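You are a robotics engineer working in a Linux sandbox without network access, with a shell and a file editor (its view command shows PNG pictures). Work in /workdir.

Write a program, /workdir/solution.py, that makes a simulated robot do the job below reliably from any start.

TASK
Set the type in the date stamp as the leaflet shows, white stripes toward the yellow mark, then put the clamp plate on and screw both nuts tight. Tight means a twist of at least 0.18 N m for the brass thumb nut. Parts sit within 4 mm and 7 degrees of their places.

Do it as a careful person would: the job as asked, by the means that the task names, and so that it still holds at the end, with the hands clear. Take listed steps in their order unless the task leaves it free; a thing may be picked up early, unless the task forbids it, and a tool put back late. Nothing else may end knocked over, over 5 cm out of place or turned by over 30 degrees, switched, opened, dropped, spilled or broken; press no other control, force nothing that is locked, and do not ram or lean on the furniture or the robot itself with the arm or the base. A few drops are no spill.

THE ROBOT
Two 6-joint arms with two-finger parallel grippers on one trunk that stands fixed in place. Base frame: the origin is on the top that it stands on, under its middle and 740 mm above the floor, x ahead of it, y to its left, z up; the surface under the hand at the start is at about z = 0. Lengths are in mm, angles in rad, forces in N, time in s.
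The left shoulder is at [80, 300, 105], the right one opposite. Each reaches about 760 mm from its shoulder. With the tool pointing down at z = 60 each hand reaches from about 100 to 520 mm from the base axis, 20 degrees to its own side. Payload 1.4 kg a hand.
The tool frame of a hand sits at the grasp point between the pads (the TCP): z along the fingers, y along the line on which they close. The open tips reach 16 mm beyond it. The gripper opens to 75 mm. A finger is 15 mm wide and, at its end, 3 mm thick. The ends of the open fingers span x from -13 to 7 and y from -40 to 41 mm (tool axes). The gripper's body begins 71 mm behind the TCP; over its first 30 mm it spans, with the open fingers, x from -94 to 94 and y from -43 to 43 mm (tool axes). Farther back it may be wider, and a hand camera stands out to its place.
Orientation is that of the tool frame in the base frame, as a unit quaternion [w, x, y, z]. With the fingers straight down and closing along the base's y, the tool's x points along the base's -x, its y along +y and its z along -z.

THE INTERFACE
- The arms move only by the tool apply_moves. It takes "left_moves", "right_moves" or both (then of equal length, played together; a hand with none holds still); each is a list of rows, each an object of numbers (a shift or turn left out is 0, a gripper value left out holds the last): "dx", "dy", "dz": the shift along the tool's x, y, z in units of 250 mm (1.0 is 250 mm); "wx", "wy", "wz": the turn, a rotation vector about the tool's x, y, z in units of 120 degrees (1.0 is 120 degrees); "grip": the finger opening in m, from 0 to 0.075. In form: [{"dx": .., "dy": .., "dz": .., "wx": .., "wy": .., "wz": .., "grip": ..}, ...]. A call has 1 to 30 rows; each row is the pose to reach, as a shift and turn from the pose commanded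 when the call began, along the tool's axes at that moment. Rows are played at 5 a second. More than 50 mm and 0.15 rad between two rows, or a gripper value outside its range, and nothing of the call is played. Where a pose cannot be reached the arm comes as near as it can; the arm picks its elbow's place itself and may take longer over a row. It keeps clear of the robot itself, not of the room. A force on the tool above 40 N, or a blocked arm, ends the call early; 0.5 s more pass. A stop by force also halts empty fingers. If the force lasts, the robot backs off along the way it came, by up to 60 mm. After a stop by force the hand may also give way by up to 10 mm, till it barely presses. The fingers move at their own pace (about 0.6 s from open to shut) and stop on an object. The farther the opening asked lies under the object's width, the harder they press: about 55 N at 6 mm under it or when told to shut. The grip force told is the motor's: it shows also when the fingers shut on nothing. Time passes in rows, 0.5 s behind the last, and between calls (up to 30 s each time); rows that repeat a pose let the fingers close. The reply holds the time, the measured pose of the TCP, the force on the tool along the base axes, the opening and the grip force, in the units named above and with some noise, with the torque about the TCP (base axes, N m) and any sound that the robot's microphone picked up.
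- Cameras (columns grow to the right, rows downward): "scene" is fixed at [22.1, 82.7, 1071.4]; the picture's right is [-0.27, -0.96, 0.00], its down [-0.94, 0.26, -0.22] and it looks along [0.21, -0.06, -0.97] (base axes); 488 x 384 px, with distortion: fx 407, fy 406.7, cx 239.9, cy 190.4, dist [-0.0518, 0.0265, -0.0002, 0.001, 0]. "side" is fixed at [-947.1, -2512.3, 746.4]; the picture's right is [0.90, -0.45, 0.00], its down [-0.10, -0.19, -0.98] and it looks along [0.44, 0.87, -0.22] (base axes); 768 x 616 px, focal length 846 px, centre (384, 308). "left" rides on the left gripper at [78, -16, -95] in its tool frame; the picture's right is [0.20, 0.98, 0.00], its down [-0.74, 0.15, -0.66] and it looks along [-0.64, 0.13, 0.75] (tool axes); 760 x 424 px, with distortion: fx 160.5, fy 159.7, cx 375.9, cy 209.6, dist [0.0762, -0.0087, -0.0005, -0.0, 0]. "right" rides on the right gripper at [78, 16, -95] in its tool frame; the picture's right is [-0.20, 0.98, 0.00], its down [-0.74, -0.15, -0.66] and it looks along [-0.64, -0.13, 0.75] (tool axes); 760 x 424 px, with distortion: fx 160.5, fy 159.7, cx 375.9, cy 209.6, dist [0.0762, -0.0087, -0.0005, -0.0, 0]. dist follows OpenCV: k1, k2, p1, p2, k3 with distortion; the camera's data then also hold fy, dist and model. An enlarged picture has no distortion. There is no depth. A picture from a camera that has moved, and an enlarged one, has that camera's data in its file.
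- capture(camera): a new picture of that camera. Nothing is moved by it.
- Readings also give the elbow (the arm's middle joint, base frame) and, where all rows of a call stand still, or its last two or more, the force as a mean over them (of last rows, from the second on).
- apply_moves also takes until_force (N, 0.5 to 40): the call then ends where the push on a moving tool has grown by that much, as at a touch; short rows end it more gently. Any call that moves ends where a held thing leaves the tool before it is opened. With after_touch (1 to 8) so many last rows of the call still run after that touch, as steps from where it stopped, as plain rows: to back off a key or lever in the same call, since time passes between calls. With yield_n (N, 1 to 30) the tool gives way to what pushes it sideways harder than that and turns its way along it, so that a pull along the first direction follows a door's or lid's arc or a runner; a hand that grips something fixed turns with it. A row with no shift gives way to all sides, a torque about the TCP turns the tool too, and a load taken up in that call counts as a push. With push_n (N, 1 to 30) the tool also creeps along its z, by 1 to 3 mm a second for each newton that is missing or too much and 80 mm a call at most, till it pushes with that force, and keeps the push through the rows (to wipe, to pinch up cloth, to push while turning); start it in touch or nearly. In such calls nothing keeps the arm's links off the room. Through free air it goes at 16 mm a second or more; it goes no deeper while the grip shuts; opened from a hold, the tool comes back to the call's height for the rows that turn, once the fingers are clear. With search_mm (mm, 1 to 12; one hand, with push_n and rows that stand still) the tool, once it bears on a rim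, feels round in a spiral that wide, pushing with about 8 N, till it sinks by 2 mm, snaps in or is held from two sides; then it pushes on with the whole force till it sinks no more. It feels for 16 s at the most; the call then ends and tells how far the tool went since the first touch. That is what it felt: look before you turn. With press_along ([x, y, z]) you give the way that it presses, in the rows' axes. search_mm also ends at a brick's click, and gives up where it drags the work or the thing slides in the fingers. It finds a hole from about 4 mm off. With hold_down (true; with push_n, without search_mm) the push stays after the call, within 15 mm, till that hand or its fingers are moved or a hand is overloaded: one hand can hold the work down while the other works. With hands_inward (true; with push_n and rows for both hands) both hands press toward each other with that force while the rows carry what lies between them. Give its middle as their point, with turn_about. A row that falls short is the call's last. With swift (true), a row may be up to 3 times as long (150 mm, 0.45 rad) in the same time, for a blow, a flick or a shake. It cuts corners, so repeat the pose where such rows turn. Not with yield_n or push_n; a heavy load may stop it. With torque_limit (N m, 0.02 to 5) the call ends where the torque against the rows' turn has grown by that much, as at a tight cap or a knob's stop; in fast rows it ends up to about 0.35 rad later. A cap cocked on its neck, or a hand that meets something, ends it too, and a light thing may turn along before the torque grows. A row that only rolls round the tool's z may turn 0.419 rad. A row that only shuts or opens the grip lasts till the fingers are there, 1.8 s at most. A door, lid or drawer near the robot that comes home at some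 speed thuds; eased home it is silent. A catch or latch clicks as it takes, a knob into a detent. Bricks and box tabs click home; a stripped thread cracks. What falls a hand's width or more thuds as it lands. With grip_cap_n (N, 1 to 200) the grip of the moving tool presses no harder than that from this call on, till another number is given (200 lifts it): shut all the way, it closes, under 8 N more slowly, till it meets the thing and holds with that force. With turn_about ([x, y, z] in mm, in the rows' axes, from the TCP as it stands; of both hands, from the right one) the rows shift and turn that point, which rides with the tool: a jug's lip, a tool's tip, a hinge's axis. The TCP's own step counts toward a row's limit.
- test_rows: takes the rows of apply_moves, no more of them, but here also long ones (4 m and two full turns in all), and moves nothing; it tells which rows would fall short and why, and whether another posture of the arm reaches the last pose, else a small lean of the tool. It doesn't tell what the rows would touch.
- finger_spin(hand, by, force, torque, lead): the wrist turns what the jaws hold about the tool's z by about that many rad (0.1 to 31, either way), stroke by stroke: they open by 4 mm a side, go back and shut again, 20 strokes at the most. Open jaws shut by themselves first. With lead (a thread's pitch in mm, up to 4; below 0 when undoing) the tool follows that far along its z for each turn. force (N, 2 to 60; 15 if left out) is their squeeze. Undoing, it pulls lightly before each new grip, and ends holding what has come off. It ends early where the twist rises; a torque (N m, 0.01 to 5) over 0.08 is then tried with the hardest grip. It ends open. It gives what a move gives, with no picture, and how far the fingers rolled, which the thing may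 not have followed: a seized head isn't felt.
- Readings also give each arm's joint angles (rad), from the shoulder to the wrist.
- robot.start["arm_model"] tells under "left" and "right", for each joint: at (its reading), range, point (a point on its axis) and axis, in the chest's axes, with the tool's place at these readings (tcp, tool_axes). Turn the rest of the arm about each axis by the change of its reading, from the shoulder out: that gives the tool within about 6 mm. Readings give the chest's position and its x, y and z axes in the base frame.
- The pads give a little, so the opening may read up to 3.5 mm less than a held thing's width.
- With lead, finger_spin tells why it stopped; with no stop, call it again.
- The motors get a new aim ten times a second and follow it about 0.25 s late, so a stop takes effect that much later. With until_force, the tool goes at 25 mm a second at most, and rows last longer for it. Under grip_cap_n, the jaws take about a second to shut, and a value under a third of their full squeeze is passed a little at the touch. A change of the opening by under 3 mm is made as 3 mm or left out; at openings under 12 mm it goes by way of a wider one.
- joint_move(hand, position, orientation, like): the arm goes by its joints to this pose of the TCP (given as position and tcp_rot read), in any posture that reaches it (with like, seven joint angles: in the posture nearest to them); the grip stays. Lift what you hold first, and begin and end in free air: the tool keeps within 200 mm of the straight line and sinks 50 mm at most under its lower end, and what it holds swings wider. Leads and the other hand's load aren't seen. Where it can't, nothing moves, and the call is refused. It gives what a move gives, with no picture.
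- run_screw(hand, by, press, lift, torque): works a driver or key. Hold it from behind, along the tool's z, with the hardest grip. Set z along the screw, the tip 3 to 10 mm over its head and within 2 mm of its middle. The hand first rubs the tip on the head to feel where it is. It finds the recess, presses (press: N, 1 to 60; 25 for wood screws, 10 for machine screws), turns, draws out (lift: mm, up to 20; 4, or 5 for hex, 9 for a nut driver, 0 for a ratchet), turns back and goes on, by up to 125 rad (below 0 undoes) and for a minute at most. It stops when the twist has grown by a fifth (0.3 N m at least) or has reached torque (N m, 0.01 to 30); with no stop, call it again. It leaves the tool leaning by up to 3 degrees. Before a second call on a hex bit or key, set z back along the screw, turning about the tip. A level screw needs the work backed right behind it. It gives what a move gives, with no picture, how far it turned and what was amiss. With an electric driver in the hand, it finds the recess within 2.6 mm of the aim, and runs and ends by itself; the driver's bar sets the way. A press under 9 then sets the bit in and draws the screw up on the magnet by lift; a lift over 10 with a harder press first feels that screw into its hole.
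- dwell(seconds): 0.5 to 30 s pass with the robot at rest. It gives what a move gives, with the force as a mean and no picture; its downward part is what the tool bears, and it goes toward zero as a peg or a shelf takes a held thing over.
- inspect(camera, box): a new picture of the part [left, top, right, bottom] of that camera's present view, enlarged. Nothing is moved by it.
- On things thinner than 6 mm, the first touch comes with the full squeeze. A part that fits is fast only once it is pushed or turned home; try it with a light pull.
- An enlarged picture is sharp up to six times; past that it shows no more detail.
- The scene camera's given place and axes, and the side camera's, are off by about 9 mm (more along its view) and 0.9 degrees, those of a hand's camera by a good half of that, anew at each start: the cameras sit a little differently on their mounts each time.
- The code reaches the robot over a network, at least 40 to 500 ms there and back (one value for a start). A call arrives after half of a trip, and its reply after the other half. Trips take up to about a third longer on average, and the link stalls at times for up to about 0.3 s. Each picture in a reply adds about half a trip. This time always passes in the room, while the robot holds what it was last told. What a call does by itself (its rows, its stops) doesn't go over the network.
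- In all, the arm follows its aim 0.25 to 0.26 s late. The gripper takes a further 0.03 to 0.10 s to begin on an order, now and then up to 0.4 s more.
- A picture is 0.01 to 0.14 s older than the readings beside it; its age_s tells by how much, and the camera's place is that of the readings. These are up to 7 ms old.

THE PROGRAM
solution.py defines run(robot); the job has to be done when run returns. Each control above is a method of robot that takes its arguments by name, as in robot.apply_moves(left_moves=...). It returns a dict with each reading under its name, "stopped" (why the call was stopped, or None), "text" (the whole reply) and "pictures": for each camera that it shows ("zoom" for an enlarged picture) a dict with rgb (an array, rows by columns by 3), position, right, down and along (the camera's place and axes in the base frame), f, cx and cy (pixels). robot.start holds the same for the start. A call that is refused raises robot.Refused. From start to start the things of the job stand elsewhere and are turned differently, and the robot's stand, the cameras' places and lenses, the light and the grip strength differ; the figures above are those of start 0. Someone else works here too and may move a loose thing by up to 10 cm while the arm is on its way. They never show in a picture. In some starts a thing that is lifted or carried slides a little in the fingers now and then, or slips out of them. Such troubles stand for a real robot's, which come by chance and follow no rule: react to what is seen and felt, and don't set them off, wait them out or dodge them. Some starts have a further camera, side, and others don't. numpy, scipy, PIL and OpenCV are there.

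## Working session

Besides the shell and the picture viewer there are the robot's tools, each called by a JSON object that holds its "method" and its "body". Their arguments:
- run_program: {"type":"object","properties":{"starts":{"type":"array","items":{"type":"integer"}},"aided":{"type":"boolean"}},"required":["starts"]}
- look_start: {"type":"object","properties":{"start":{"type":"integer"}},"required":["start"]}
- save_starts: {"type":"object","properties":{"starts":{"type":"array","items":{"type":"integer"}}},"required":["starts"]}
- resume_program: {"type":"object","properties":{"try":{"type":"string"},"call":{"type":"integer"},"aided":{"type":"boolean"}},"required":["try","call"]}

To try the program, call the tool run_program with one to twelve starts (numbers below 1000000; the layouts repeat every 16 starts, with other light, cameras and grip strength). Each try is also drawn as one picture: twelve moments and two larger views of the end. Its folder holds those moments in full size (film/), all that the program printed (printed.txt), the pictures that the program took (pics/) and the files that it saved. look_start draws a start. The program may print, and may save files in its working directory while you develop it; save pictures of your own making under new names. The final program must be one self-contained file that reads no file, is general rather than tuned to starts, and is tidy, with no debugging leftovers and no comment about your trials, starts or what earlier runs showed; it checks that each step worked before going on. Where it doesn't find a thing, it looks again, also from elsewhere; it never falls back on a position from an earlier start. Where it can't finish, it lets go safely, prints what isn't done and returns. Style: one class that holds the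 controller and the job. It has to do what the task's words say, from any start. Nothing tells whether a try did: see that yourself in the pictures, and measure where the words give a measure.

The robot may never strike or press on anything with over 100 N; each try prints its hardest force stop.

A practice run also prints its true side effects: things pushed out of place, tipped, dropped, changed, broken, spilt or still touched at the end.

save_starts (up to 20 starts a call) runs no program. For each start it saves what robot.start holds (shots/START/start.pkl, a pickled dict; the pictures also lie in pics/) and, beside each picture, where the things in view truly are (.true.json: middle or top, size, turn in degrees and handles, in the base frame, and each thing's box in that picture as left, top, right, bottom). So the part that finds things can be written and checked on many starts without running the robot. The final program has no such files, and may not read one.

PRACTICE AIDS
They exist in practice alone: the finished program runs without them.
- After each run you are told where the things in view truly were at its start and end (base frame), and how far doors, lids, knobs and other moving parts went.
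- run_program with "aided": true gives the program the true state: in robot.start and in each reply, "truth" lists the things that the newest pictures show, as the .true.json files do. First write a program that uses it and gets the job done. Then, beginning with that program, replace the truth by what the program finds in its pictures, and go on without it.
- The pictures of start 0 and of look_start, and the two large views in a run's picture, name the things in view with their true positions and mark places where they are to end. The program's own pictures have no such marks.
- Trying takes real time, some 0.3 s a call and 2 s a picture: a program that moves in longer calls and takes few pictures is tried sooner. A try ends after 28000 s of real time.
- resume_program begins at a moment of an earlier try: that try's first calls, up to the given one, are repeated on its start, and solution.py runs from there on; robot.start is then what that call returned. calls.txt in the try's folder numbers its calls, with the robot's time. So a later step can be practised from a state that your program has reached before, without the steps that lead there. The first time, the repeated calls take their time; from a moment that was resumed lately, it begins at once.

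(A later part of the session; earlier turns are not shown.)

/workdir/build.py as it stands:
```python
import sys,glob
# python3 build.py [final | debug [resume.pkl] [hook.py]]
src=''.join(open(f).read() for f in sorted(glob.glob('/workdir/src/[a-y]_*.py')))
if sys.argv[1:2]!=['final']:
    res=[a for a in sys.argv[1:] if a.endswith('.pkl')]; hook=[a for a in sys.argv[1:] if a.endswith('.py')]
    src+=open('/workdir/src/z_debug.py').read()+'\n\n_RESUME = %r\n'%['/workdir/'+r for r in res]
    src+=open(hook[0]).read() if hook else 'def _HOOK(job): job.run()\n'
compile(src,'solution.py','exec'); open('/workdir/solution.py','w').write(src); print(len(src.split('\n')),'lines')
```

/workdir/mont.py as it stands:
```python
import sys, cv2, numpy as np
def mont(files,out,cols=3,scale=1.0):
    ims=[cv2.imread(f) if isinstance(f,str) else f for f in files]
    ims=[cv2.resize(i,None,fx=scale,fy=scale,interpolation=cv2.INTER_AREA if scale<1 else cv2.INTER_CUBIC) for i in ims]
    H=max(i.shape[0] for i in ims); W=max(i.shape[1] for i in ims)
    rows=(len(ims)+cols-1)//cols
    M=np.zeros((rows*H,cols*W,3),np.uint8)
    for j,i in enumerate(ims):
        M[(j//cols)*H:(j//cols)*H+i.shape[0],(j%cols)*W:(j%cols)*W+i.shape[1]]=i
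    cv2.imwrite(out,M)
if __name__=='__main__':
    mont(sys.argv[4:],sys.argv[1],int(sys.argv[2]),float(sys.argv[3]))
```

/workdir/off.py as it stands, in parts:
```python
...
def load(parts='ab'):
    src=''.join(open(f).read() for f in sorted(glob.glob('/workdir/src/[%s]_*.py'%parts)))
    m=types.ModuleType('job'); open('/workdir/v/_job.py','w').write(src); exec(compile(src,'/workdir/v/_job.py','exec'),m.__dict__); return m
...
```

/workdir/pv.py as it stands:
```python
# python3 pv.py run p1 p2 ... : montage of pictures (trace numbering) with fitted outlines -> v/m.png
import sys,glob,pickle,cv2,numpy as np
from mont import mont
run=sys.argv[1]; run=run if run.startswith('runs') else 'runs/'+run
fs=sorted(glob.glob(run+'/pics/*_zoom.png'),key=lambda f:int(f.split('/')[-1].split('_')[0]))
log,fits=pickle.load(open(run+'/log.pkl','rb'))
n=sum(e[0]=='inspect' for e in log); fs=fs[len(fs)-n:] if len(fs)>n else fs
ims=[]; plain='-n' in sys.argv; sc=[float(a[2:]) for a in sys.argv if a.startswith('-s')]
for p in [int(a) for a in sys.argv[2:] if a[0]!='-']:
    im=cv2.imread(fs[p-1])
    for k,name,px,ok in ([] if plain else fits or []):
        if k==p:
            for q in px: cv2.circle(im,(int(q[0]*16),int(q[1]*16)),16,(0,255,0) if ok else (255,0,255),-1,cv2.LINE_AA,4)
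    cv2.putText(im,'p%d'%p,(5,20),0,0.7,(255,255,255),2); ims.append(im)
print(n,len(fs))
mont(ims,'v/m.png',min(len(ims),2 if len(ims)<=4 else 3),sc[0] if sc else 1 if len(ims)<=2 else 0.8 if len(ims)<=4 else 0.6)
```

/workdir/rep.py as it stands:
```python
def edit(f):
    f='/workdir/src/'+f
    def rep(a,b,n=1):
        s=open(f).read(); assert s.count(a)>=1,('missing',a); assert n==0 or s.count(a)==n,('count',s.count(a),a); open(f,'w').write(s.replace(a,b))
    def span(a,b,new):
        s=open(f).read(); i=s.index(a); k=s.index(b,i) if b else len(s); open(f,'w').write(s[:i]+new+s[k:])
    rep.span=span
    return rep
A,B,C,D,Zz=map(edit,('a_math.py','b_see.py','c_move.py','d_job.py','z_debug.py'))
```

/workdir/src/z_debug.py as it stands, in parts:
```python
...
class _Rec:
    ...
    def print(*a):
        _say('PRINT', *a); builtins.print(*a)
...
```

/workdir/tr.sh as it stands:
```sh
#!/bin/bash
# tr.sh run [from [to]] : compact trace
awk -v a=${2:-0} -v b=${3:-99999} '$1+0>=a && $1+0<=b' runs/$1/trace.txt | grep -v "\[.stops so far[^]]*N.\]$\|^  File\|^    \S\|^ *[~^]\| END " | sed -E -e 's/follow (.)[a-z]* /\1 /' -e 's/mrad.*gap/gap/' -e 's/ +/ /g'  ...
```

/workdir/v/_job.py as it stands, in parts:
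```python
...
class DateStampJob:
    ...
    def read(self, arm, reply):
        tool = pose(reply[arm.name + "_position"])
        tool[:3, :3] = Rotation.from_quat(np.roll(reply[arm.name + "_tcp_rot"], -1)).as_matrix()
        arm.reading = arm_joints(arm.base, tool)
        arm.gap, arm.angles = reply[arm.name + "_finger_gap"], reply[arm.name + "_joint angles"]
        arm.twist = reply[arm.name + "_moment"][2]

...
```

```bash
cd /workdir && W=160 ./tr.sh 040_start120 398 471 | grep -v "> \|grip" | cut -d' ' -f2-
```

```text
398 p156 508.1 l [426.2 135.6 84.6] err [-1.5 0.9 -5.4] gap 57.5 F [-1.0, 0.6, -4.1] M 0.02
398 p156 508.1 plan clamp plate {'seated': np.True_, 'place': array([ 0., 0., 30., 0., 0., 180.])}
399 p156 511.0 l [257.5 267.7 92.5] err [ 2.7 0.3 -0.3] gap 57.5 F [3.6, -1.1, -0.7] M 0.05
400 p157 511.0 fit holder left sup 0.92 share 0.48 surp 3.2 [ 3.1 -1.1 0.6 -0.1 -0.3 -0. ]
400 p157 511.0 holder left True [ 254.1 228. 0.3 0. 0.5 -176. ]
401 p158 511.0 fit clamp plate left sup 0.67 share 0.82 surp 0.3 [ 0.3 0. -0.3 0.1 -0. 0. ]
401 p158 511.0 hold [ 2.5 0.1 18.6 0.3 -169.8 0.3]
402 p158 513.9 l [258.8 236.3 78.4] err [ 2.7 0.5 -3.6] gap 57.5 F [0.0, 1.1, -0.1] M -0.04
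403 p159 513.9 fit holder left sup 0.99 share 0.32 surp 1.7 [ 0.3 1.9 -0.1 0.1 -0. -0.2]
403 p159 513.9 look left holder True [ 254.1 227.9 0.3 0. 0.5 -176. ] facing 4.0
404 p159 516.1 l [258.9 228.2 74.7] err [ 2.3 0.5 -3.1] gap 57.5 F [-3.1, 2.3, -2.7] M -0.08
407 p159 519.2 settle left [ 0.1 -0.3 0.5] [ 0.2 0.3 -0.1] lag [ 2. 10. 16. -24. 13. 3.]
408 p159 520.9 l [258.4 227.2 66.5] err [ 1.8 -0.6 -0.3] gap 57.5 F [1.3, 0.2, 0.9] M -0.05
408 p159 520.9 miss clamp plate [-1.85 0.69 17.64 -0.11 0.4 0.03]
409 p159 522.3 l [259.4 227.2 64.2] err [ 2.8 -0.6 4.4] gap 57.5 F [4.1, -0.8, 5.5] M 0.14
409 p159 522.3 miss clamp plate [-2.86 0.73 15.34 -0.11 0.4 0.03]
410 p159 523.3 l [259.3 226.8 65.1] err [-0.2 -0.4 -2.1] gap 57.5 F [-3.5, 0.6, -3.9] M 0.01
413 p159 526.4 settle left [-0. 0.2 -0.2] [-0.2 -0.1 -0.1] lag [ -1. -6. -2. -29. 14. 7.]
414 p159 529.9 l [257.2 227.4 65.2] err [ 0.6 -0.4 5.4] gap 57.5 F [5.2, -1.1, 2.3] M 0.07
414 p159 529.9 miss clamp plate [-0.71 0.48 16.33 0.23 0.52 0.06]
415 p159 533.1 l [257. 226.9 65.2] err [ 0.4 -0.9 5.4] gap 57.5 F [5.1, -1.6, 3.7] M -0.02
415 p159 533.1 miss clamp plate [-0.46 0.98 16.34 0.24 0.4 -0.05]
416 p159 535.4 l [257.7 227.4 64.9] err [ 1.1 -0.5 5.1] gap 57.5 F [-2.0, 0.5, 3.6] M -0.1
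416 p159 535.4 miss clamp plate [-1.17 0.6 16.04 0.23 0.4 0.06]
417 p159 540.2 l [257.3 227.4 65.1] err [ 0.7 -0.4 5.3] gap 57.5 F [3.2, -1.6, 2.3] M 0.03
417 p159 540.2 miss clamp plate [-0.77 0.45 16.24 0.1 0.4 0.28]
418 p159 545.0 l [257.2 227. 65. ] err [ 0.6 -0.8 5.2] gap 57.5 F [4.8, -0.9, 3.7] M -0.05
418 p159 545.0 miss clamp plate [-0.62 0.89 16.15 0.23 0.29 0.06]
418 p159 545.0 PRINT Trouble: the clamp plate doesn't go down over the type and the studs.
419 p159 546.5 l [259.8 226.6 88.8] err [ 2.6 -0.5 -1.2] gap 57.5 F [-2.5, 1.1, -5.0] M 0.0
419 p159 546.5 plan clamp plate {'seated': np.True_, 'place': array([ 0., 0., 30., 0., 0., 180.])}
420 p159 547.8 l [256.7 267.6 92. ] err [ 2.9 0.1 -1.1] gap 57.5 F [-0.3, -0.6, -3.1] M 0.04
421 p160 547.8 fit holder left sup 0.84 share 0.46 surp 1.6 [-0.1 -1.6 0.6 -0.1 0.1 0.1]
421 p160 547.8 holder left True [ 254. 228.1 0.3 0. 0.5 -176. ]
422 p161 547.8 fit clamp plate left sup 0.67 share 0.81 surp 0.8 [ 0.1 -0. -0. 0.1 0.7 0.1]
422 p161 547.8 hold [ 2.2 0.1 18.7 0.2 -170.5 0.5]
423 p161 550.5 l [257.4 236.3 80.3] err [ 1.8 0.4 -1.6] gap 57.5 F [0.9, -0.1, -0.2] M -0.06
424 p162 550.5 fit holder left sup 0.99 share 0.30 surp 2.0 [ 0.9 1.7 -0.6 0.2 -0.3 -0. ]
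424 p162 550.5 look left holder True [ 254. 228. 0.3 -0. 0.5 -176. ] facing 4.0
425 p162 552.8 l [257.3 228.2 76.4] err [ 1.1 0.3 -1.6] gap 57.5 F [0.6, 1.2, 0.1] M -0.07
428 p162 555.9 settle left [-0. -0.3 0.3] [-0. 0.1 -0.1] lag [ -1. 15. -3. -20. -3. -1.]
429 p162 557.5 l [256.6 228.9 65.9] err [ 0.4 1. -1.1] gap 57.5 F [0.6, -0.9, -0.2] M -0.07
429 p162 557.5 miss clamp plate [-0.4 -1.07 16.92 -0.44 -0.18 0.3 ]
430 p162 558.9 l [256.7 228.1 65.1] err [0.5 0.1 5.1] gap 57.5 F [2.3, -1.3, 5.5] M 0.04
430 p162 558.9 miss clamp plate [-0.53 -0.15 16.12 -0.09 -0.06 0.32]
431 p162 562.2 l [256.4 228. 65.1] err [0.2 0. 5.1] gap 57.5 F [-4.4, 2.8, 1.0] M -0.08
431 p162 562.2 miss clamp plate [-0.34 0.01 16.11 0.16 0.28 0. ]
432 p162 565.4 l [256.3 227.8 65.3] err [ 0.2 -0.2 5.3] gap 57.5 F [4.1, 0.1, 3.3] M 0.0
432 p162 565.4 miss clamp plate [-0.19 0.13 16.31 -0.06 0.17 -0.13]
433 p162 567.6 l [257. 228.6 65.1] err [0.8 0.7 5.1] gap 57.5 F [-0.6, 0.0, 3.1] M -0.04
433 p162 567.6 miss clamp plate [-0.92 -0.68 16.11 -0.19 0.17 0.09]
434 p162 572.5 l [256.5 227.9 65.1] err [ 0.4 -0.1 5.1] gap 57.5 F [-0.8, 2.1, 3.4] M 0.06
434 p162 572.5 miss clamp plate [-0.44 0.23 16.11 0.48 0.28 0.37]
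435 p162 577.4 l [256.2 228.2 65.4] err [0. 0.2 5.4] gap 57.5 F [4.1, -0.2, 2.5] M -0.06
435 p162 577.4 miss clamp plate [-0.07 -0.27 16.41 -0.07 0.05 0.1 ]
435 p162 577.4 PRINT Trouble: the clamp plate doesn't go down over the type and the studs.
436 p162 578.8 l [256.7 228.1 90. ] err [ 0.5 -0.1 -0. ] gap 57.5 F [-1.0, 2.0, -4.3] M -0.01
436 p162 578.8 plan clamp plate {'seated': np.False_, 'place': array([180., 70., 0., 0., 0., 30.])}
437 p162 581.1 l [187. 76.4 58.8] err [-0.2 1.9 -1.4] gap 57.1 F [1.9, -0.2, -0.2] M -0.09
438 p163 581.1 fit clamp plate left sup 0.52 share 0.81 surp 14.1 [-0.3 -0.6 -1.6 -0. 1.2 0.2]
438 p163 581.1 fit clamp plate left sup 0.71 share 0.82 surp 1.5 [-0.2 -0.2 -4.7 0.1 -0.2 0. ]
438 p163 581.1 hold [ 2.5 0.4 23.4 0.1 -170.2 0.5]
439 p163 583.0 l [182.1 74.6 29.9] err [-0.6 2.6 -1.4] gap 57.1 F [0.2, 0.6, -0.7] M -0.04
440 p163 584.2 l [180. 71.5 25.5] err [-2. -0.1 2.9] gap 57.1 F [3.6, -0.7, 4.8] M -0.02
442 p163 587.3 l [186.9 75.1 67.9] err [-1.1 -0.3 3.1] gap 70.1 F [2.3, -2.2, -0.8] M -0.05
443 p163 588.6 l [186.1 76.3 92.1] err [-0.8 1.2 2.1] gap 70.1 F [1.0, -1.9, -1.4] M 0.0
443 p163 588.6 plan clamp plate ('left', array([ -0. , -0. , 17.5, 0. , 180. , -0. ]), 58)
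444 p163 589.8 l [179.9 70.1 63.6] err [-0.1 0.1 4.1] gap 74.1 F [1.7, -2.6, 1.3] M -0.05
445 p164 589.8 fit clamp plate left sup 0.78 share 0.89 surp 8.3 [-3.6 0.7 3.3 -0.5 0.9 0. ]
445 p164 589.8 look left clamp plate True [178.5 71. 0.2 -0. 0.2 30.1] facing 0
446 p164 591.6 l [177. 70.6 46.6] err [-1.7 -0.5 1.8] gap 74.1 F [-0.5, 0.4, 1.7] M -0.02
447 p165 591.6 fit clamp plate left sup 0.78 share 0.90 surp 1.7 [-1.1 0.1 0.5 -0. 0.4 -0. ]
447 p165 591.6 look left clamp plate True [178.6 71.2 0.2 -0. 0.2 30.1] facing 0
448 p165 593.2 settle left [-0.4 -0.3 -0.6] [0.1 0. 0.1] lag [-4. -8. -7. 7. 11. -6.]
449 p165 594.5 l [177.3 71.1 27.4] err [-1.4 -0.1 0.7] gap 74.1 F [-1.1, 0.1, 2.9] M 0.06
450 p165 595.7 l [178.3 71.7 17.6] err [-0.3 0.5 -0.1] gap 74.1 F [-0.9, 0.3, 1.9] M 0.05
450 p165 595.7 settle left [-0. -0.6 -0.1] [ 0. -0.2 0.1] lag [-1. -8. -5. 3. -8. -3.]
452 p165 598.7 l [176.9 73.7 24.4] err [-1.8 2.5 -1.3] gap 57.5 F [-1.9, 1.9, -4.8] M 0.01
453 p165 600.2 l [179.2 74.5 58.1] err [ 0.4 3.2 -1.6] gap 57.5 F [-0.3, 0.8, -4.5] M -0.02
454 p166 600.2 fit clamp plate left sup 0.75 share 0.81 surp 0.6 [-0.4 -0.2 -0.7 0.1 -0.8 -0.1]
454 p166 600.2 hold [ 0.3 0.2 17.6 0.2 -178.9 0.2]
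455 p166 602.2 l [179.3 76.5 89.2] err [ 0.6 2.3 -0.8] gap 57.5 F [-0.2, 0.0, -3.6] M -0.03
455 p166 602.2 plan clamp plate {'seated': np.True_, 'place': array([ 0., 0., 30., 0., 0., 180.])}
456 p166 604.3 l [251.7 267.8 91.7] err [ 0.1 -0.1 -0.3] gap 57.5 F [1.6, -1.0, -1.6] M 0.04
457 p167 604.3 fit holder left sup 0.82 share 0.48 surp 0.2 [ 0.8 -0.3 -0.7 -0. -0.2 0.1]
457 p167 604.3 holder left True [ 254.2 228.3 0.2 0. 0.5 -176. ]
458 p168 604.3 fit clamp plate left sup 0.73 share 0.81 surp 0.4 [ 0.3 -0. -0.2 0. -0.1 -0.1]
458 p168 604.3 hold [ 0.1 0.3 17.8 0.2 -178.8 0.2]
459 p168 607.2 l [254. 236.7 78.6] err [ 0.3 0.6 -2.5] gap 57.5 F [1.4, 1.9, -0.1] M -0.04
460 p169 607.2 fit holder left sup 0.94 share 0.35 surp 0.4 [ 0.1 0.7 -0.3 0. -0. -0.2]
460 p169 607.2 look left holder True [ 254.1 228.3 0.2 0. 0.5 -176. ] facing 4.0
461 p169 609.4 l [254.2 228.6 74.4] err [-0. 0.5 -2.6] gap 57.5 F [-2.5, 0.4, -1.5] M 0.05
465 p169 613.6 settle left [ 0.5 -0.7 -0.4] [ 0.3 -0.2 0.4] lag [ -0. 0. 13. -12. -1. 1.]
466 p169 615.2 l [254.1 227.6 65.2] err [-0.1 -0.6 -0.8] gap 57.5 F [-0.5, -1.3, -0.9] M 0.01
466 p169 615.2 miss clamp plate [ 0.22 0.66 17.24 0.26 -0.13 -0.06]
467 p169 616.6 l [254.3 228.4 58.7] err [ 0.2 0.2 -0.3] gap 57.5 F [0.7, 0.1, -0.2] M 0.01
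467 p169 616.6 miss clamp plate [-0.13 -0.22 10.73 -0.2 -0.13 -0.06]
468 p169 618.3 l [254.8 228.6 48.5] err [0.6 0.3 1.5] gap 57.5 F [0.1, -0.9, 2.6] M 0.0
468 p169 618.3 miss clamp plate [-0.6 -0.3 0.52 -0.09 -0.01 0.06]
470 p169 621.5 l [254.4 228.9 90.3] err [-0.1 0.7 1.6] gap 72.5 F [0.2, 1.0, -2.3] M -0.05
471 p170 621.5 fit clamp plate left sup 1.00 share 0.84 surp 0.8 [ 0.2 0.7 0.4 -0. 0.1 -0.1]
471 p170 621.5 holder left True [ 254.3 228.4 0.2 0. 0.5 -176. ]
471 p170 621.5 miss clamp plate [-0.09 -0.18 0.08 0. -0.02 -0.06]
471 p170 621.5 INSTALL nut 1 call 471 offsets [array([ 2.4, -0.2, 0.1, 0.1, -0.8, 1.3]), array([ 1.7, 0.4, -0.5, -4. , -0.4, -1.1])]
```

```bash
cd /workdir && W=160 ./tr.sh 040_start112 384 400 | grep "miss\|PRINT" | cut -d' ' -f2- | head -8; cat > t51.py <<'EOF'
import glob,re
for f in sorted(glob.glob('runs/03[2-9]_*/trace.txt')+glob.glob('runs/040_*/trace.txt')):
    L=open(f,errors='ignore').read().split('\n'); out=[]; cur=None
    for l in L:
        if '> fit_plate' in l: cur=[]; out.append(cur)
        elif 'INSTALL nut' in l or '> recover' in l: cur=None
        elif cur is not None and 'miss clamp plate' in l: cur.append(round(float(re.findall(r'-?\d+\.?\d*',l.split('[')[1])[2])))
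    if out: print(f[5:-10],out)
EOF
python3 t51.py | cut -c1-170
```

```text
387 p132 459.3 miss clamp plate [ 1.19 0.88 16.12 0.14 -0.74 -0.31]
388 p132 464.0 miss clamp plate [ 2.13 0.23 10.03 0.05 0.06 -0.07]
389 p132 465.4 miss clamp plate [ 2.3 0.86 0.33 0.47 -0.65 -0.19]
392 p133 467.9 miss clamp plate [-0.01 0.2 -0.09 0. 0. -0.06]
032_start64 [[17, 10, 0, 0]]
032_start66 [[16, 10, 0, 0]]
032_start68 [[16, 10, 0]]
032_start69 [[18, 12, 0, 0]]
032_start70 [[17, 11, 1, 0]]
032_start72 [[16, 11, 0, 0]]
032_start73 [[16, 9, 0, 0]]
032_start76 [[18, 10, 1, 0]]
033_start84 [[16, 8, 0, 0]]
033_start87 [[18, 10, 0, 0]]
033_start88 [[16, 10, 0, 0]]
033_start90 [[18, 9, 1, 0]]
033_start91 [[21, 17, 10, 0, 0]]
033_start92 [[16, 9, 1, 0]]
033_start94 [[17, 10, 1]]
033_start95 [[16, 9, 0]]
038_start101 [[14, 8, 0, 0]]
038_start102 [[18, 17, 17, 17, 17, 17, 13, 0, 0]]
038_start103 [[19, 13, 0, 0]]
038_start104 [[15, 10, 1, 0]]
038_start105 [[17, 10, 1, 0]]
038_start106 [[17, 10, 0, 0]]
038_start108 [[14, 8, 2]]
038_start109 [[16, 10, 1, 0]]
038_start111 [[16, 10, 0, 0]]
038_start96 [[16, 9, 0, 0]]
038_start97 [[16, 9, -1, 0]]
038_start99 [[16, 8, 0, 0]]
040_start112 [[17, 16, 16, 16, 16, 16, 16], [17, 16, 16, 16, 16, 16, 16], [18, 16, 16, 16, 16, 16, 10, 0]]
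040_start113 [[18, 12, 0, 0]]
040_start114 [[17, 8, 0, 0]]
040_start115 [[16, 9, -1, 0]]
040_start116 [[16, 9, 1, 0]]
040_start117 [[19, 8, 0, 0]]
040_start119 [[18, 11, 3, 0, 0]]
040_start120 [[], [18, 15, 16, 16, 16, 16, 16], [17, 16, 16, 16, 16, 16, 16], [17, 11, 1]]
040_start121 [[17, 10, 1, 0]]
040_start122 [[16, 9, 1, 0]]
040_start124 [[17, 9, 1, 0]]
040_start127 [[17, 9, 0, 0]]
```

```bash
cd /workdir && cat > /tmp/e1.py <<'EOF'
import sys; sys.path.insert(0,'/workdir')
from rep import *
D('sweeps = [(0, 3, 0), (3, 0, 0), (0, 0, 0.025), (0, 6, 0), (6, 0, 0)]','sweeps = [(5, 0, 0), (0, 4, 0), (0, 0, 0.025), (9, 0, 0), (0, 7, 0), (13, 0, 0)]')
D('[(0, 3, 0), (3, 0, 0)])','[(0, 4, 0), (4, 0, 0), (0, 7, 0), (7, 0, 0)])')
EOF
python3 /tmp/e1.py; W=210 ./tr.sh 040_start120 258 272 | cut -d' ' -f2-; echo; W=260 ./tr.sh 040_start120 370 379 | cut -d' ' -f2-; echo;  W=260 ./tr.sh 040_start127 537 543 | cut -d' ' -f2-
```

```text
258 p113 319.7 l [261. 241.3 48.2] err [-0.5 0.5 -0.4] gap 13.0 F [0.4, 0.9, 2.9] M 0.01
258 p113 319.7 miss blue month [ 0.41 -0.51 -1.43 0.03 0.04 0.1 ]
258 p113 319.7 miss blue month [ 0.41 -0.51 -1.43 0.03 0.04 0.1 ]
259 p113 320.7 grip left 23.0 23.1
260 p113 322.4 l [260.2 241.6 88.5] err [-0.7 0.2 0.2] gap 23.1 F [0.9, 1.2, -3.2] M -0.03
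261 p114 322.4 fit holder left sup 0.91 share 0.62 surp 0.3 [ 0.6 -0.5 -0. -0.1 -0.1 -0. ]
261 p114 322.4 holder left True [ 254.2 225.9 0.2 0. 0.6 -176.3]
262 p115 322.4 fit blue month left sup 1.00 share 0.24 surp 2.0 [ 1.3 -0.3 -0.8 0.3 0.4 -0.2]
262 p115 322.4 look left blue month True [-13.5 -15.1 19.4 0.4 0.5 -0.2] facing 2.0
262 p115 322.4 miss blue month [ 0.98 -0.15 -0.58 0.36 0.49 -0.22]
262 p115 322.4 INSTALL blue year call 262 offsets [array([ 2.1, -0.3, 0.1, 0.2, -0.8, 1.3]), array([ 2. , 0.3, -0.7, -3.5, -0.5, -0.2])]
262 p115 322.4 plan blue year ('left', array([ -7.8, -0. , 30.6, -0. , 156. , 0. ]), 14)
262 p115 322.4 > pick blue year
263 p115 326.9 l [561.1 455.8 70.7] err [-1.3 0.7 1.7] gap 30.0 F [0.9, -0.2, 0.7] M 0.06
264 p116 326.9 fit blue year left sup 0.88 share 1.00 surp 1.5 [-0.7 -0.3 -0.5 -0.2 -0.1 3.9]
264 p116 326.9 fit blue year left sup 0.59 share 1.00 surp 1.6 [-3.2 0.1 3.8 -1.1 0.1 0.7]
264 p116 326.9 fit blue year left sup 0.59 share 1.00 surp 1.6 [ 3.2 -0.1 3.8 1.1 -0.1 0.7]
264 p116 326.9 identify blue [588. 444. 12.] blue year [584.9 444.2 0.1 0.1 -0.1 -26.1] 2.0
264 p116 326.9 look left blue year True [584.9 444.2 0.1 0.1 -0.1 -26.1] facing 2.0
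265 p116 329.0 l [566.9 452.2 52.2] err [-1. -0.1 -3.2] gap 30.0 F [7.7, 3.8, 2.1] M -0.07
266 p117 329.0 fit blue year left sup 0.88 share 1.00 surp 1.4 [-0.9 -0.1 0.6 0.2 0.1 -3.7]
266 p117 329.0 fit blue year left sup 0.53 share 1.00 surp 1.3 [-2.6 0.3 3.6 -1.1 -0. 0.5]
266 p117 329.0 fit blue year left sup 0.53 share 1.00 surp 1.3 [ 2.6 -0.3 3.6 1.1 0. 0.5]
266 p117 329.0 identify blue [590. 442. 12.] blue year [584.9 444.2 0.1 0.2 -0.1 -26.1] 2.0
266 p117 329.0 look left blue year True [584.9 444.2 0.1 0.2 -0.1 -26.1] facing 2.0
267 p117 330.7 settle left [-0.8 1.1 -0.6] [-0.3 -0.3 0.1] lag [ 3. -9. 1. 6. -4. 8.]
268 p117 331.9 l [574.9 449. 41.6] err [ 0.3 -0.1 2.7] gap 30.0 F [-0.2, 0.6, 1.1] M -0.02
269 p117 333.4 l [578.4 447. 30.8] err [ 0.5 -0.6 0.1] gap 30.0 F [-3.4, 0.5, 0.7] M -0.04
269 p117 333.4 settle left [ 0.7 0.3 -0.2] [-0.1 -0. -0.1] lag [ 2. -10. -14. 12. -5. 5.]
270 p117 334.8 grip left 0 16.6
271 p117 336.9 grip left 30 29.6
271 p117 336.9 PRINT Trouble: the blue year wasn't gripped as planned.
271 p117 336.9 > recover left
272 p117 338.1 grip left 35.6 35.7

370 p145 472.8 fit clamp plate left sup 0.71 share 0.89 surp 1.1 [-1.1 -0.6 -0. -0.1 -0. 0. ]
370 p145 472.8 look left clamp plate True [449.6 70.4 0. -0.1 -0.1 48.4] facing 0
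370 p145 472.8 settle left [-0.7 0.8 1.6] [-0. 0.3 -0. ] lag [ 2. -12. -7. 9. 3. 5.]
371 p145 474.6 l [450. 70.4 28. ] err [ 0.4 -0. 1.4] gap 74.1 F [4.3, -1.7, 2.1] M -0.04
372 p145 476.1 l [449.8 70.6 19.5] err [0.2 0.2 1.9] gap 74.1 F [-0.1, -0.6, 1.4] M -0.02
372 p145 476.1 settle left [-0.2 -0. 1.9] [0.3 0.1 0. ] lag [ 1. -18. -4. 6. -7. 5.]
373 p145 477.8 grip left 0 57.5
374 p145 479.0 l [449.4 72.5 23.7] err [-0.2 2.1 -1.9] gap 57.5 F [-0.7, -0.4, -1.1] M 0.01
375 p145 480.5 l [447.8 72.5 53.1] err [-1.7 2.1 -6.5] gap 57.5 F [3.5, -2.0, -3.3] M -0.05
376 p146 480.5 fit clamp plate left sup 0.74 share 0.82 surp 0.7 [-1.2 0.1 -0.3 -0.1 -0.3 0.1]
376 p146 480.5 hold [ 1.7 -0.1 19.2 -179.9 0.2 0.4]
376 p146 480.5 plan clamp plate {'seated': np.True_, 'place': array([ 0., 0., 30., 0., 0., 0.])}
376 p146 480.5 > fit_plate left
377 p146 483.5 REPLY apply_moves ['stopped in row 6 (left hand): the held thing left the tool; the commanded pose is now the measured one']
377 p146 483.5 PRINT Trouble: the left arm stopped short.
377 p146 483.5 > recover left
378 p146 484.6 l [412.2 157.2 89.7] err [ 0.8 1.1 -0.3] gap 0.0 F [-1.8, 0.2, -2.3] M -0.03
379 p146 485.6 > recover right
379 p146 485.6 > search
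379 p146 485.6 > discover scene

537 p165 731.5 l [343.9 198.8 58.2] err [ 0.3 -0.1 1.2] gap 24.6 F [-7.3, 2.3, -0.6] M 0.09
538 p165 734.1 REPLY apply_moves ['stopped in row 5 (left hand): the torque grew by the amount asked; the commanded pose is now the measured one']
538 p165 734.1 l [344.4 198.4 58.3] err [ 0.7 -0.5 1.7] gap 24.6 F [1.2, 0.3, 0.1] M -0.08
539 p165 734.9 l [344.6 198.2 58.3] err [ 1. -0.7 1.4] gap 24.6 F [6.2, -1.5, 1.9] M 0.27
540 p165 735.7 l [344.4 198. 58.2] err [ 0.8 -0.9 1.3] gap 24.6 F [5.1, -0.7, 4.4] M 0.52
540 p165 735.7 TURN True 35 twist 0.52 [0.07, 0.07, 0.09] z 38.2
541 p165 737.0 REPLY apply_moves ["left hand out of reach, approached as far as the arm can: row 1 (row 1: the arm can't take that pose from this posture; short by 0.0 mm and 0.052 rad)"]
541 p165 737.0 PRINT Trouble: the left arm stopped short.
541 p165 737.0 > recover left
542 p165 737.8 grip left 43.8 43.8
543 p165 739.0 l [342.3 199.4 90.5] err [-2.1 1. 0.5] gap 43.8 F [-2.9, 1.6, -3.4] M 0.01
```

```bash
cd /workdir && W=170 ./tr.sh 040_start115 228 262 | grep -v "discover\|recover" | cut -d' ' -f2- | head -60; python3 pv.py 040_start115 94 95 96 -s0.55
```

```text
228 p90 276.2 l [303.5 150.4 87.6] err [-0.7 0.7 -0.4] gap 22.9 F [0.2, 0.4, -2.0] M -0.03
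229 p91 276.2 fit holder left sup 0.99 share 0.58 surp 1.2 [-0.4 1.3 0.6 0. -0.1 -0.2]
229 p91 276.2 holder left True [293.6 132.1 0.4 -0.3 -0.4 100.8]
230 p92 276.2 fit blue day left sup 0.97 share 0.46 surp 3.7 [ 1.3 -0. -1.4 -0.5 0.6 0.4]
230 p92 276.2 look left blue day True [ 10.2 -15.1 18.8 -0.5 0.7 0.4] facing 1.0
230 p92 276.2 miss blue day [ 1.18 -0.07 -1.23 -0.5 0.65 0.41]
230 p92 276.2 INSTALL blue month call 230 offsets [array([ 2.3, 0.3, 0. , 2.2, -0.8, -1. ]), array([ 0.7, -0.3, 0.1, -0.9, 0.6, 0.5])]
230 p92 276.2 plan blue month ('right', array([ 0.5, -2.7, 29.7, -107.8, -131.8, -11.3]), 28)
230 p92 276.2 > pick blue month
230 p92 276.2 > park left
231 p92 280.6 l [272.8 300.8 179. ] err [-1.1 0.8 -0.5] gap 22.9 F [0.6, -1.2, -0.1] M -0.06
232 p92 283.9 r [39.5 85.9 72.8] err [-0.3 2. 2.2] gap 43.9 F [-1.0, -10.0, -2.6] M 0.09
233 p93 283.9 fit blue month right sup 0.99 share 1.00 surp 2.0 [-0.8 -2.4 6.4 -0.3 0.4 -2.6]
233 p93 283.9 fit blue month right sup 0.89 share 1.00 surp 2.3 [-0.4 2.3 -6.5 -0.3 -0.6 2.5]
233 p93 283.9 fit blue month right sup 0.69 share 1.00 surp 8.9 [-13.5 7.1 -2.2 -3. 0.1 0.4]
233 p93 283.9 identify blue [35. 78. 12.] blue month [ 30.4 78.3 0. 0.2 0.2 110.2] 4.0
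233 p93 283.9 look right blue month True [ 30.4 78.3 0. 0.2 0.2 110.2] facing 4.0
234 p93 285.6 r [39.3 83.9 51.9] err [ 1.5 1.2 -4.2] gap 43.9 F [1.6, 8.0, 0.6] M 0.04
235 p94 285.6 fit blue month right sup 0.92 share 1.00 surp 0.7 [-0.1 -0.5 0.7 -0.2 0. -2.7]
235 p94 285.6 fit blue month right sup 0.89 share 1.00 surp 0.7 [-0.1 -0.3 -0.4 0.3 0. 2.5]
235 p94 285.6 fit blue month right sup 0.71 share 1.00 surp 17.6 [-16. 8.9 -2.4 -3.1 -0.1 0.3]
235 p94 285.6 identify blue [35. 78. 12.] blue month [ 30.5 78.4 0. 0.2 0.2 110.2] 5.0
235 p94 285.6 look right blue month True [ 30.5 78.4 0. 0.2 0.2 110.2] facing 5.0
236 p94 287.2 settle right [-1.1 -0.5 1.2] [ 0.6 -0.1 0.3] lag [ 5. 15. -5. 2. -4. 1.]
237 p94 288.4 r [35.3 81. 38.2] err [ 0.8 0.2 -0.3] gap 43.9 F [0.8, 2.2, 2.1] M 0.02
238 p94 289.5 r [34. 80.5 29.8] err [1.1 0.7 0.1] gap 43.9 F [1.3, 2.1, 2.8] M 0.06
238 p94 289.5 settle right [1.2 0. 0.4] [ 0.1 0.2 -0.1] lag [ -6. -11. -8. 4. 4. -5.]
239 p94 290.7 grip right 0 28.1
240 p94 291.9 r [33.6 79.2 35.2] err [ 0.4 -0.9 -2.5] gap 28.1 F [0.3, 0.2, -1.9] M 0.02
241 p94 293.3 r [39.5 83.6 69.9] err [-0.2 -0.4 -0.9] gap 28.1 F [-0.6, -9.8, -3.5] M -0.03
242 p95 293.3 fit blue month right sup 0.46 share 0.64 surp 3.6 [ 0.7 2.3 -0.2 -0.5 -0.1 -0.2]
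242 p95 293.3 fit blue month right sup 0.44 share 0.64 surp 1.8 [ 0.7 1. 1.5 -4.4 0.1 -0.4]
242 p95 293.3 PRINT Trouble: the blue month isn't in the fingers as it should be.
243 p95 294.9 r [40.4 84.2 88.8] err [ 0.4 0.3 -1.2] gap 28.1 F [-1.7, -5.4, -2.2] M -0.04
243 p95 294.9 plan blue month {'seated': np.False_, 'place': array([120., -20., 0., 0., 0., 60.])}
243 p95 294.9 > set_down right
244 p95 297.8 r [130. -24.1 70.9] err [0.1 1.6 0.1] gap 28.1 F [2.5, 4.5, 0.4] M 0.07
245 p96 297.8 fit blue month right sup 0.50 share 0.65 surp 2.1 [ 0.8 2.7 1.4 -0.3 -0.1 -0.5]
245 p96 297.8 fit blue month right sup 0.50 share 0.63 surp 2.3 [ 1. 2.9 2.3 -0.3 -0.1 -0.8]
245 p96 297.8 PRINT Trouble: the blue month isn't in the fingers as it should be.
246 p96 299.4 r [132.3 -23.4 91.8] err [1.1 0.3 1.8] gap 28.1 F [-1.2, -1.1, -2.1] M 0.02
246 p96 299.4 plan blue month {'seated': np.False_, 'place': array([180., 40., 0., 0., 0., 60.])}
246 p96 299.4 > lay_aside right
246 p96 299.4 > set_down right
247 p96 301.1 r [ 159.1 -115.8 71. ] err [-0.8 -0.1 0.2] gap 28.1 F [2.5, 4.3, 0.7] M -0.1
248 p96 302.5 r [ 154. -113. 36.2] err [ 0. -0.6 -1.3] gap 28.1 F [0.7, -1.7, 2.3] M 0.1
249 p96 303.7 r [ 153.4 -112.2 28.6] err [ 0.2 -0.4 -0.3] gap 28.1 F [0.8, -1.8, 0.7] M 0.04
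250 p96 304.9 grip right 41.1 41.1
251 p96 306.4 r [ 160.4 -117.1 71.6] err [-0.1 -1. 0.8] gap 41.1 F [-2.4, 1.2, -2.4] M -0.07
252 p96 307.4 grip right 47.1 47.1
253 p96 308.6 r [ 161.2 -118.2 91.5] err [ 0.1 -1.6 1.5] gap 47.1 F [-0.7, 1.0, -2.4] M -0.07
253 p96 308.6 > search
258 p101 308.6 > park left 0
258 p101 308.6 > park right 0
259 p101 313.3 r [ 264.1 -237.2 180. ] err [-0.2 -0.4 0.5] gap 47.1 F [0.4, 1.2, -0.8] M -0.03
261 p103 313.3 fit blue month scene sup 1.00 share 1.00 surp 0.9 [ 0.3 0.2 -0.8 0.1 -0.5 -1.5]
261 p103 313.3 fit blue month scene sup 0.83 share 1.00 surp 2.4 [-1.3 -1.3 1.1 -0. -0.5 2.1]
261 p103 313.3 fit blue month scene sup 0.60 share 1.00 surp 1.4 [-0.3 -0.2 1.5 0.7 0. 0.4]
261 p103 313.3 identify blue [ 152. -111. 12.] blue month [ 152. -110.2 -0.1 -0.1 0.1 51. ] 0
261 p103 313.3 > visit
194 194
```

View /workdir/v/m.png

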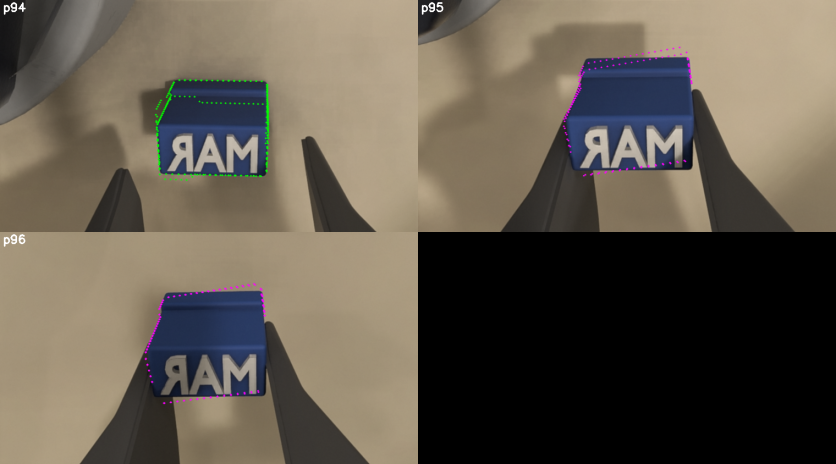

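```bash
cd /workdir && cat t40.py; python3 t40.py | tail -30; ls -d runs/*_start* | wc -l
```

```text
import pickle,glob,numpy as np
for f in sorted(glob.glob('runs/0[2-9]*/log.pkl')):
    try: log=pickle.load(open(f,'rb'))[0]
    except Exception as e: continue
    if not isinstance(log,list): continue
    for k,(n,kw,r) in enumerate(log):
        if 'left the tool' in r.get('text','') or 'thud' in r.get('text',''):
            h='left' if 'left_moves' in kw else 'right'
            prev=[e for e in log[:k] if h+'_position' in e[2]][-1][2]
            # time since grip
            g=[i for i,e in enumerate(log[:k]) if e[0]=='apply_moves' and e[1].get(h+'_moves',[{}])[0].get('grip')==0]
            print(f[5:16],k,h,'from',np.round(prev[h+'_position']),'at',np.round(r[h+'_position']),'rows',len(kw.get(h+'_moves',[])),'since grip %.1f s'%(r['t']-log[g[-1]][2]['t']), r['stopped'][:18] if r['stopped'] else None, 'thud' in r['text'])
027_start51 165 right from [580. -66.  24.] at [561. -82.  49.] rows 3 since grip 3.0 s stopped in row 3 ( False
027_start51 166 right from [561. -82.  49.] at [559. -83.  52.] rows 4 since grip 4.2 s stopped in row 1 ( False
027_start51 391 left from [ 334. -128.   27.] at [ 320. -127.   59.] rows 3 since grip 2.8 s stopped in row 3 ( False
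032_start72 485 left from [524. 280.  56.] at [419. 273.  93.] rows 19 since grip 5.1 s stopped in row 6 ( False
033_start95 292 left from [332.  26.  55.] at [333.  26.  61.] rows 3 since grip 3.0 s stopped in row 1 ( False
040_start12 376 left from [437.  57.  54.] at [404. 142.  83.] rows 19 since grip 5.7 s stopped in row 6 ( False
104
```

```bash
cd /workdir; ls shots | tr '\n' ' '; python3 build.py final; awk '{ if (length($0)>110) n++; if (length($0)>100) m++ } END {print n, m}' solution.py
```

```text
10 106
```

```bash
cd /workdir && python3 - <<'EOF'
import pickle,glob,cv2,numpy as np
fs=sorted(glob.glob('runs/009_start*/log.pkl')); print(len(fs))
d=pickle.load(open(fs[0],'rb')); print(type(d), len(d)); 
e=d[0] if isinstance(d,list) else None
print([ (x.get('tag') if isinstance(x,dict) else type(x)) for x in d][:30])
print({k:type(v) for k,v in d[1].items()} if isinstance(d[1],dict) else d[1][:2])
EOF
```

```text
12
<class 'list'> 20
[<class 'tuple'>, <class 'tuple'>, <class 'tuple'>, <class 'tuple'>, <class 'tuple'>, <class 'tuple'>, <class 'tuple'>, <class 'tuple'>, <class 'tuple'>, <class 'tuple'>, <class 'tuple'>, <class 'tuple'>, <class 'tuple'>, <class 'tuple'>, <class 'tuple'>, <class 'tuple'>, <class 'tuple'>, <class 'tuple'>, <class 'tuple'>, <class 'tuple'>]
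('inspect', {'camera': 'scene', 'box': [209, 113, 372, 241]})
```

```bash
cd /workdir && python3 - <<'EOF'
import pickle,glob,cv2,numpy as np
ims=[]
for f in sorted(glob.glob('runs/009_start*/log.pkl')):
    d=pickle.load(open(f,'rb'))
    for e in d:
        if any(isinstance(x,str) and 'leaflet' in x for x in e) or any(isinstance(x,dict) and 'leaflet' in str(x.get('tag','')) for x in e):
            r=[x for x in e if isinstance(x,dict) and 'pictures' in x][0]
            ims.append(cv2.resize(r['pictures']['zoom']['rgb'],(400,316),interpolation=cv2.INTER_AREA)); break
print(len(ims))
while len(ims)%4: ims.append(0*ims[0])
cv2.imwrite('v/m.png',np.vstack([np.hstack(ims[i:i+4]) for i in range(0,len(ims),4)])[...,::-1])
EOF
```

```text
12
```

View /workdir/v/m.png

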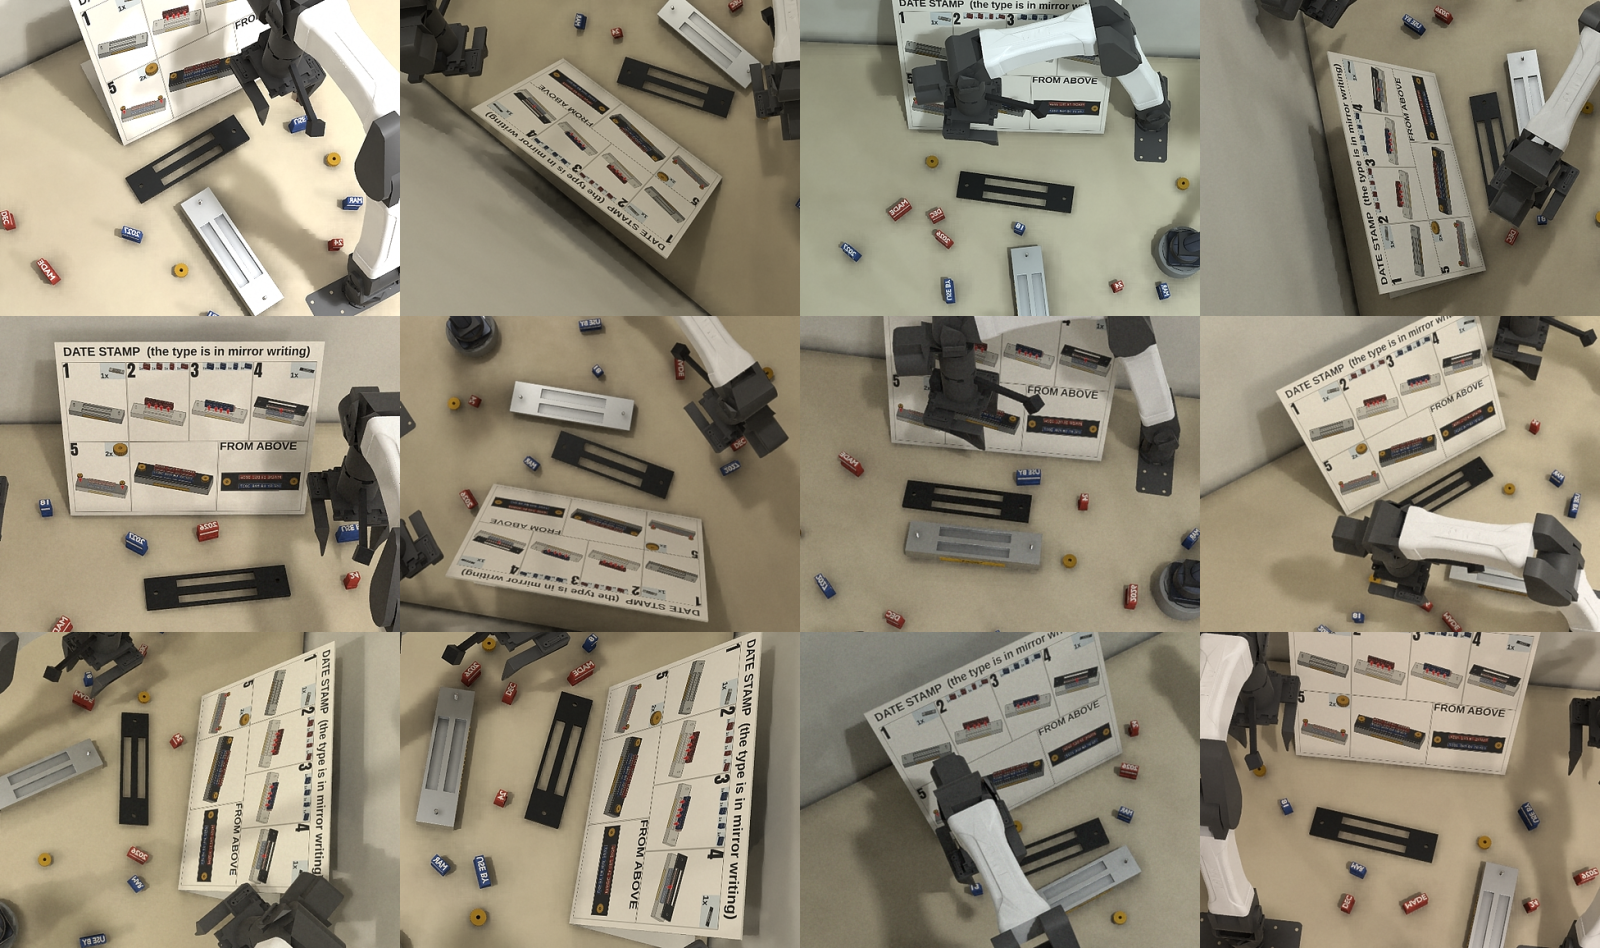

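```bash
cd /workdir && cp -r src snap/src_044 && which black ruff yapf autopep8 pyflakes flake8 2>/dev/null; python3 -c "import pyflakes" ; for f in src/[a-d]*.py; do awk -v f=$f 'length($0)>100 {printf "%d ", NR} END {print " <- " f}' $f; done
```

```text
249 256 270 275 288 341  <- src/a_math.py
52 100 138 156 171 172 186 270 272 282 288 318 377 379 396 408 415 443 450 478 484 485 487 489 517 518 523 538 544 551 581 585 587 597 599 603 605 614 632 640 642 645 649 653 658 659  <- src/b_see.py
59 70 109 111 134 220 238 282 283 285 300 310 325 331 336 337 345 366 369 371 386  <- src/c_move.py
8 12 26 36 41 60 149 150 186 193 298 301 303 314 324 333 356 370 376 401 411 419 424 431 441 455 460 471 510 579 587 592 623  <- src/d_job.pyTraceback (most recent call last):
  File "<string>", line 1, in <module>
    import pyflakes
ModuleNotFoundError: No module named 'pyflakes'
```

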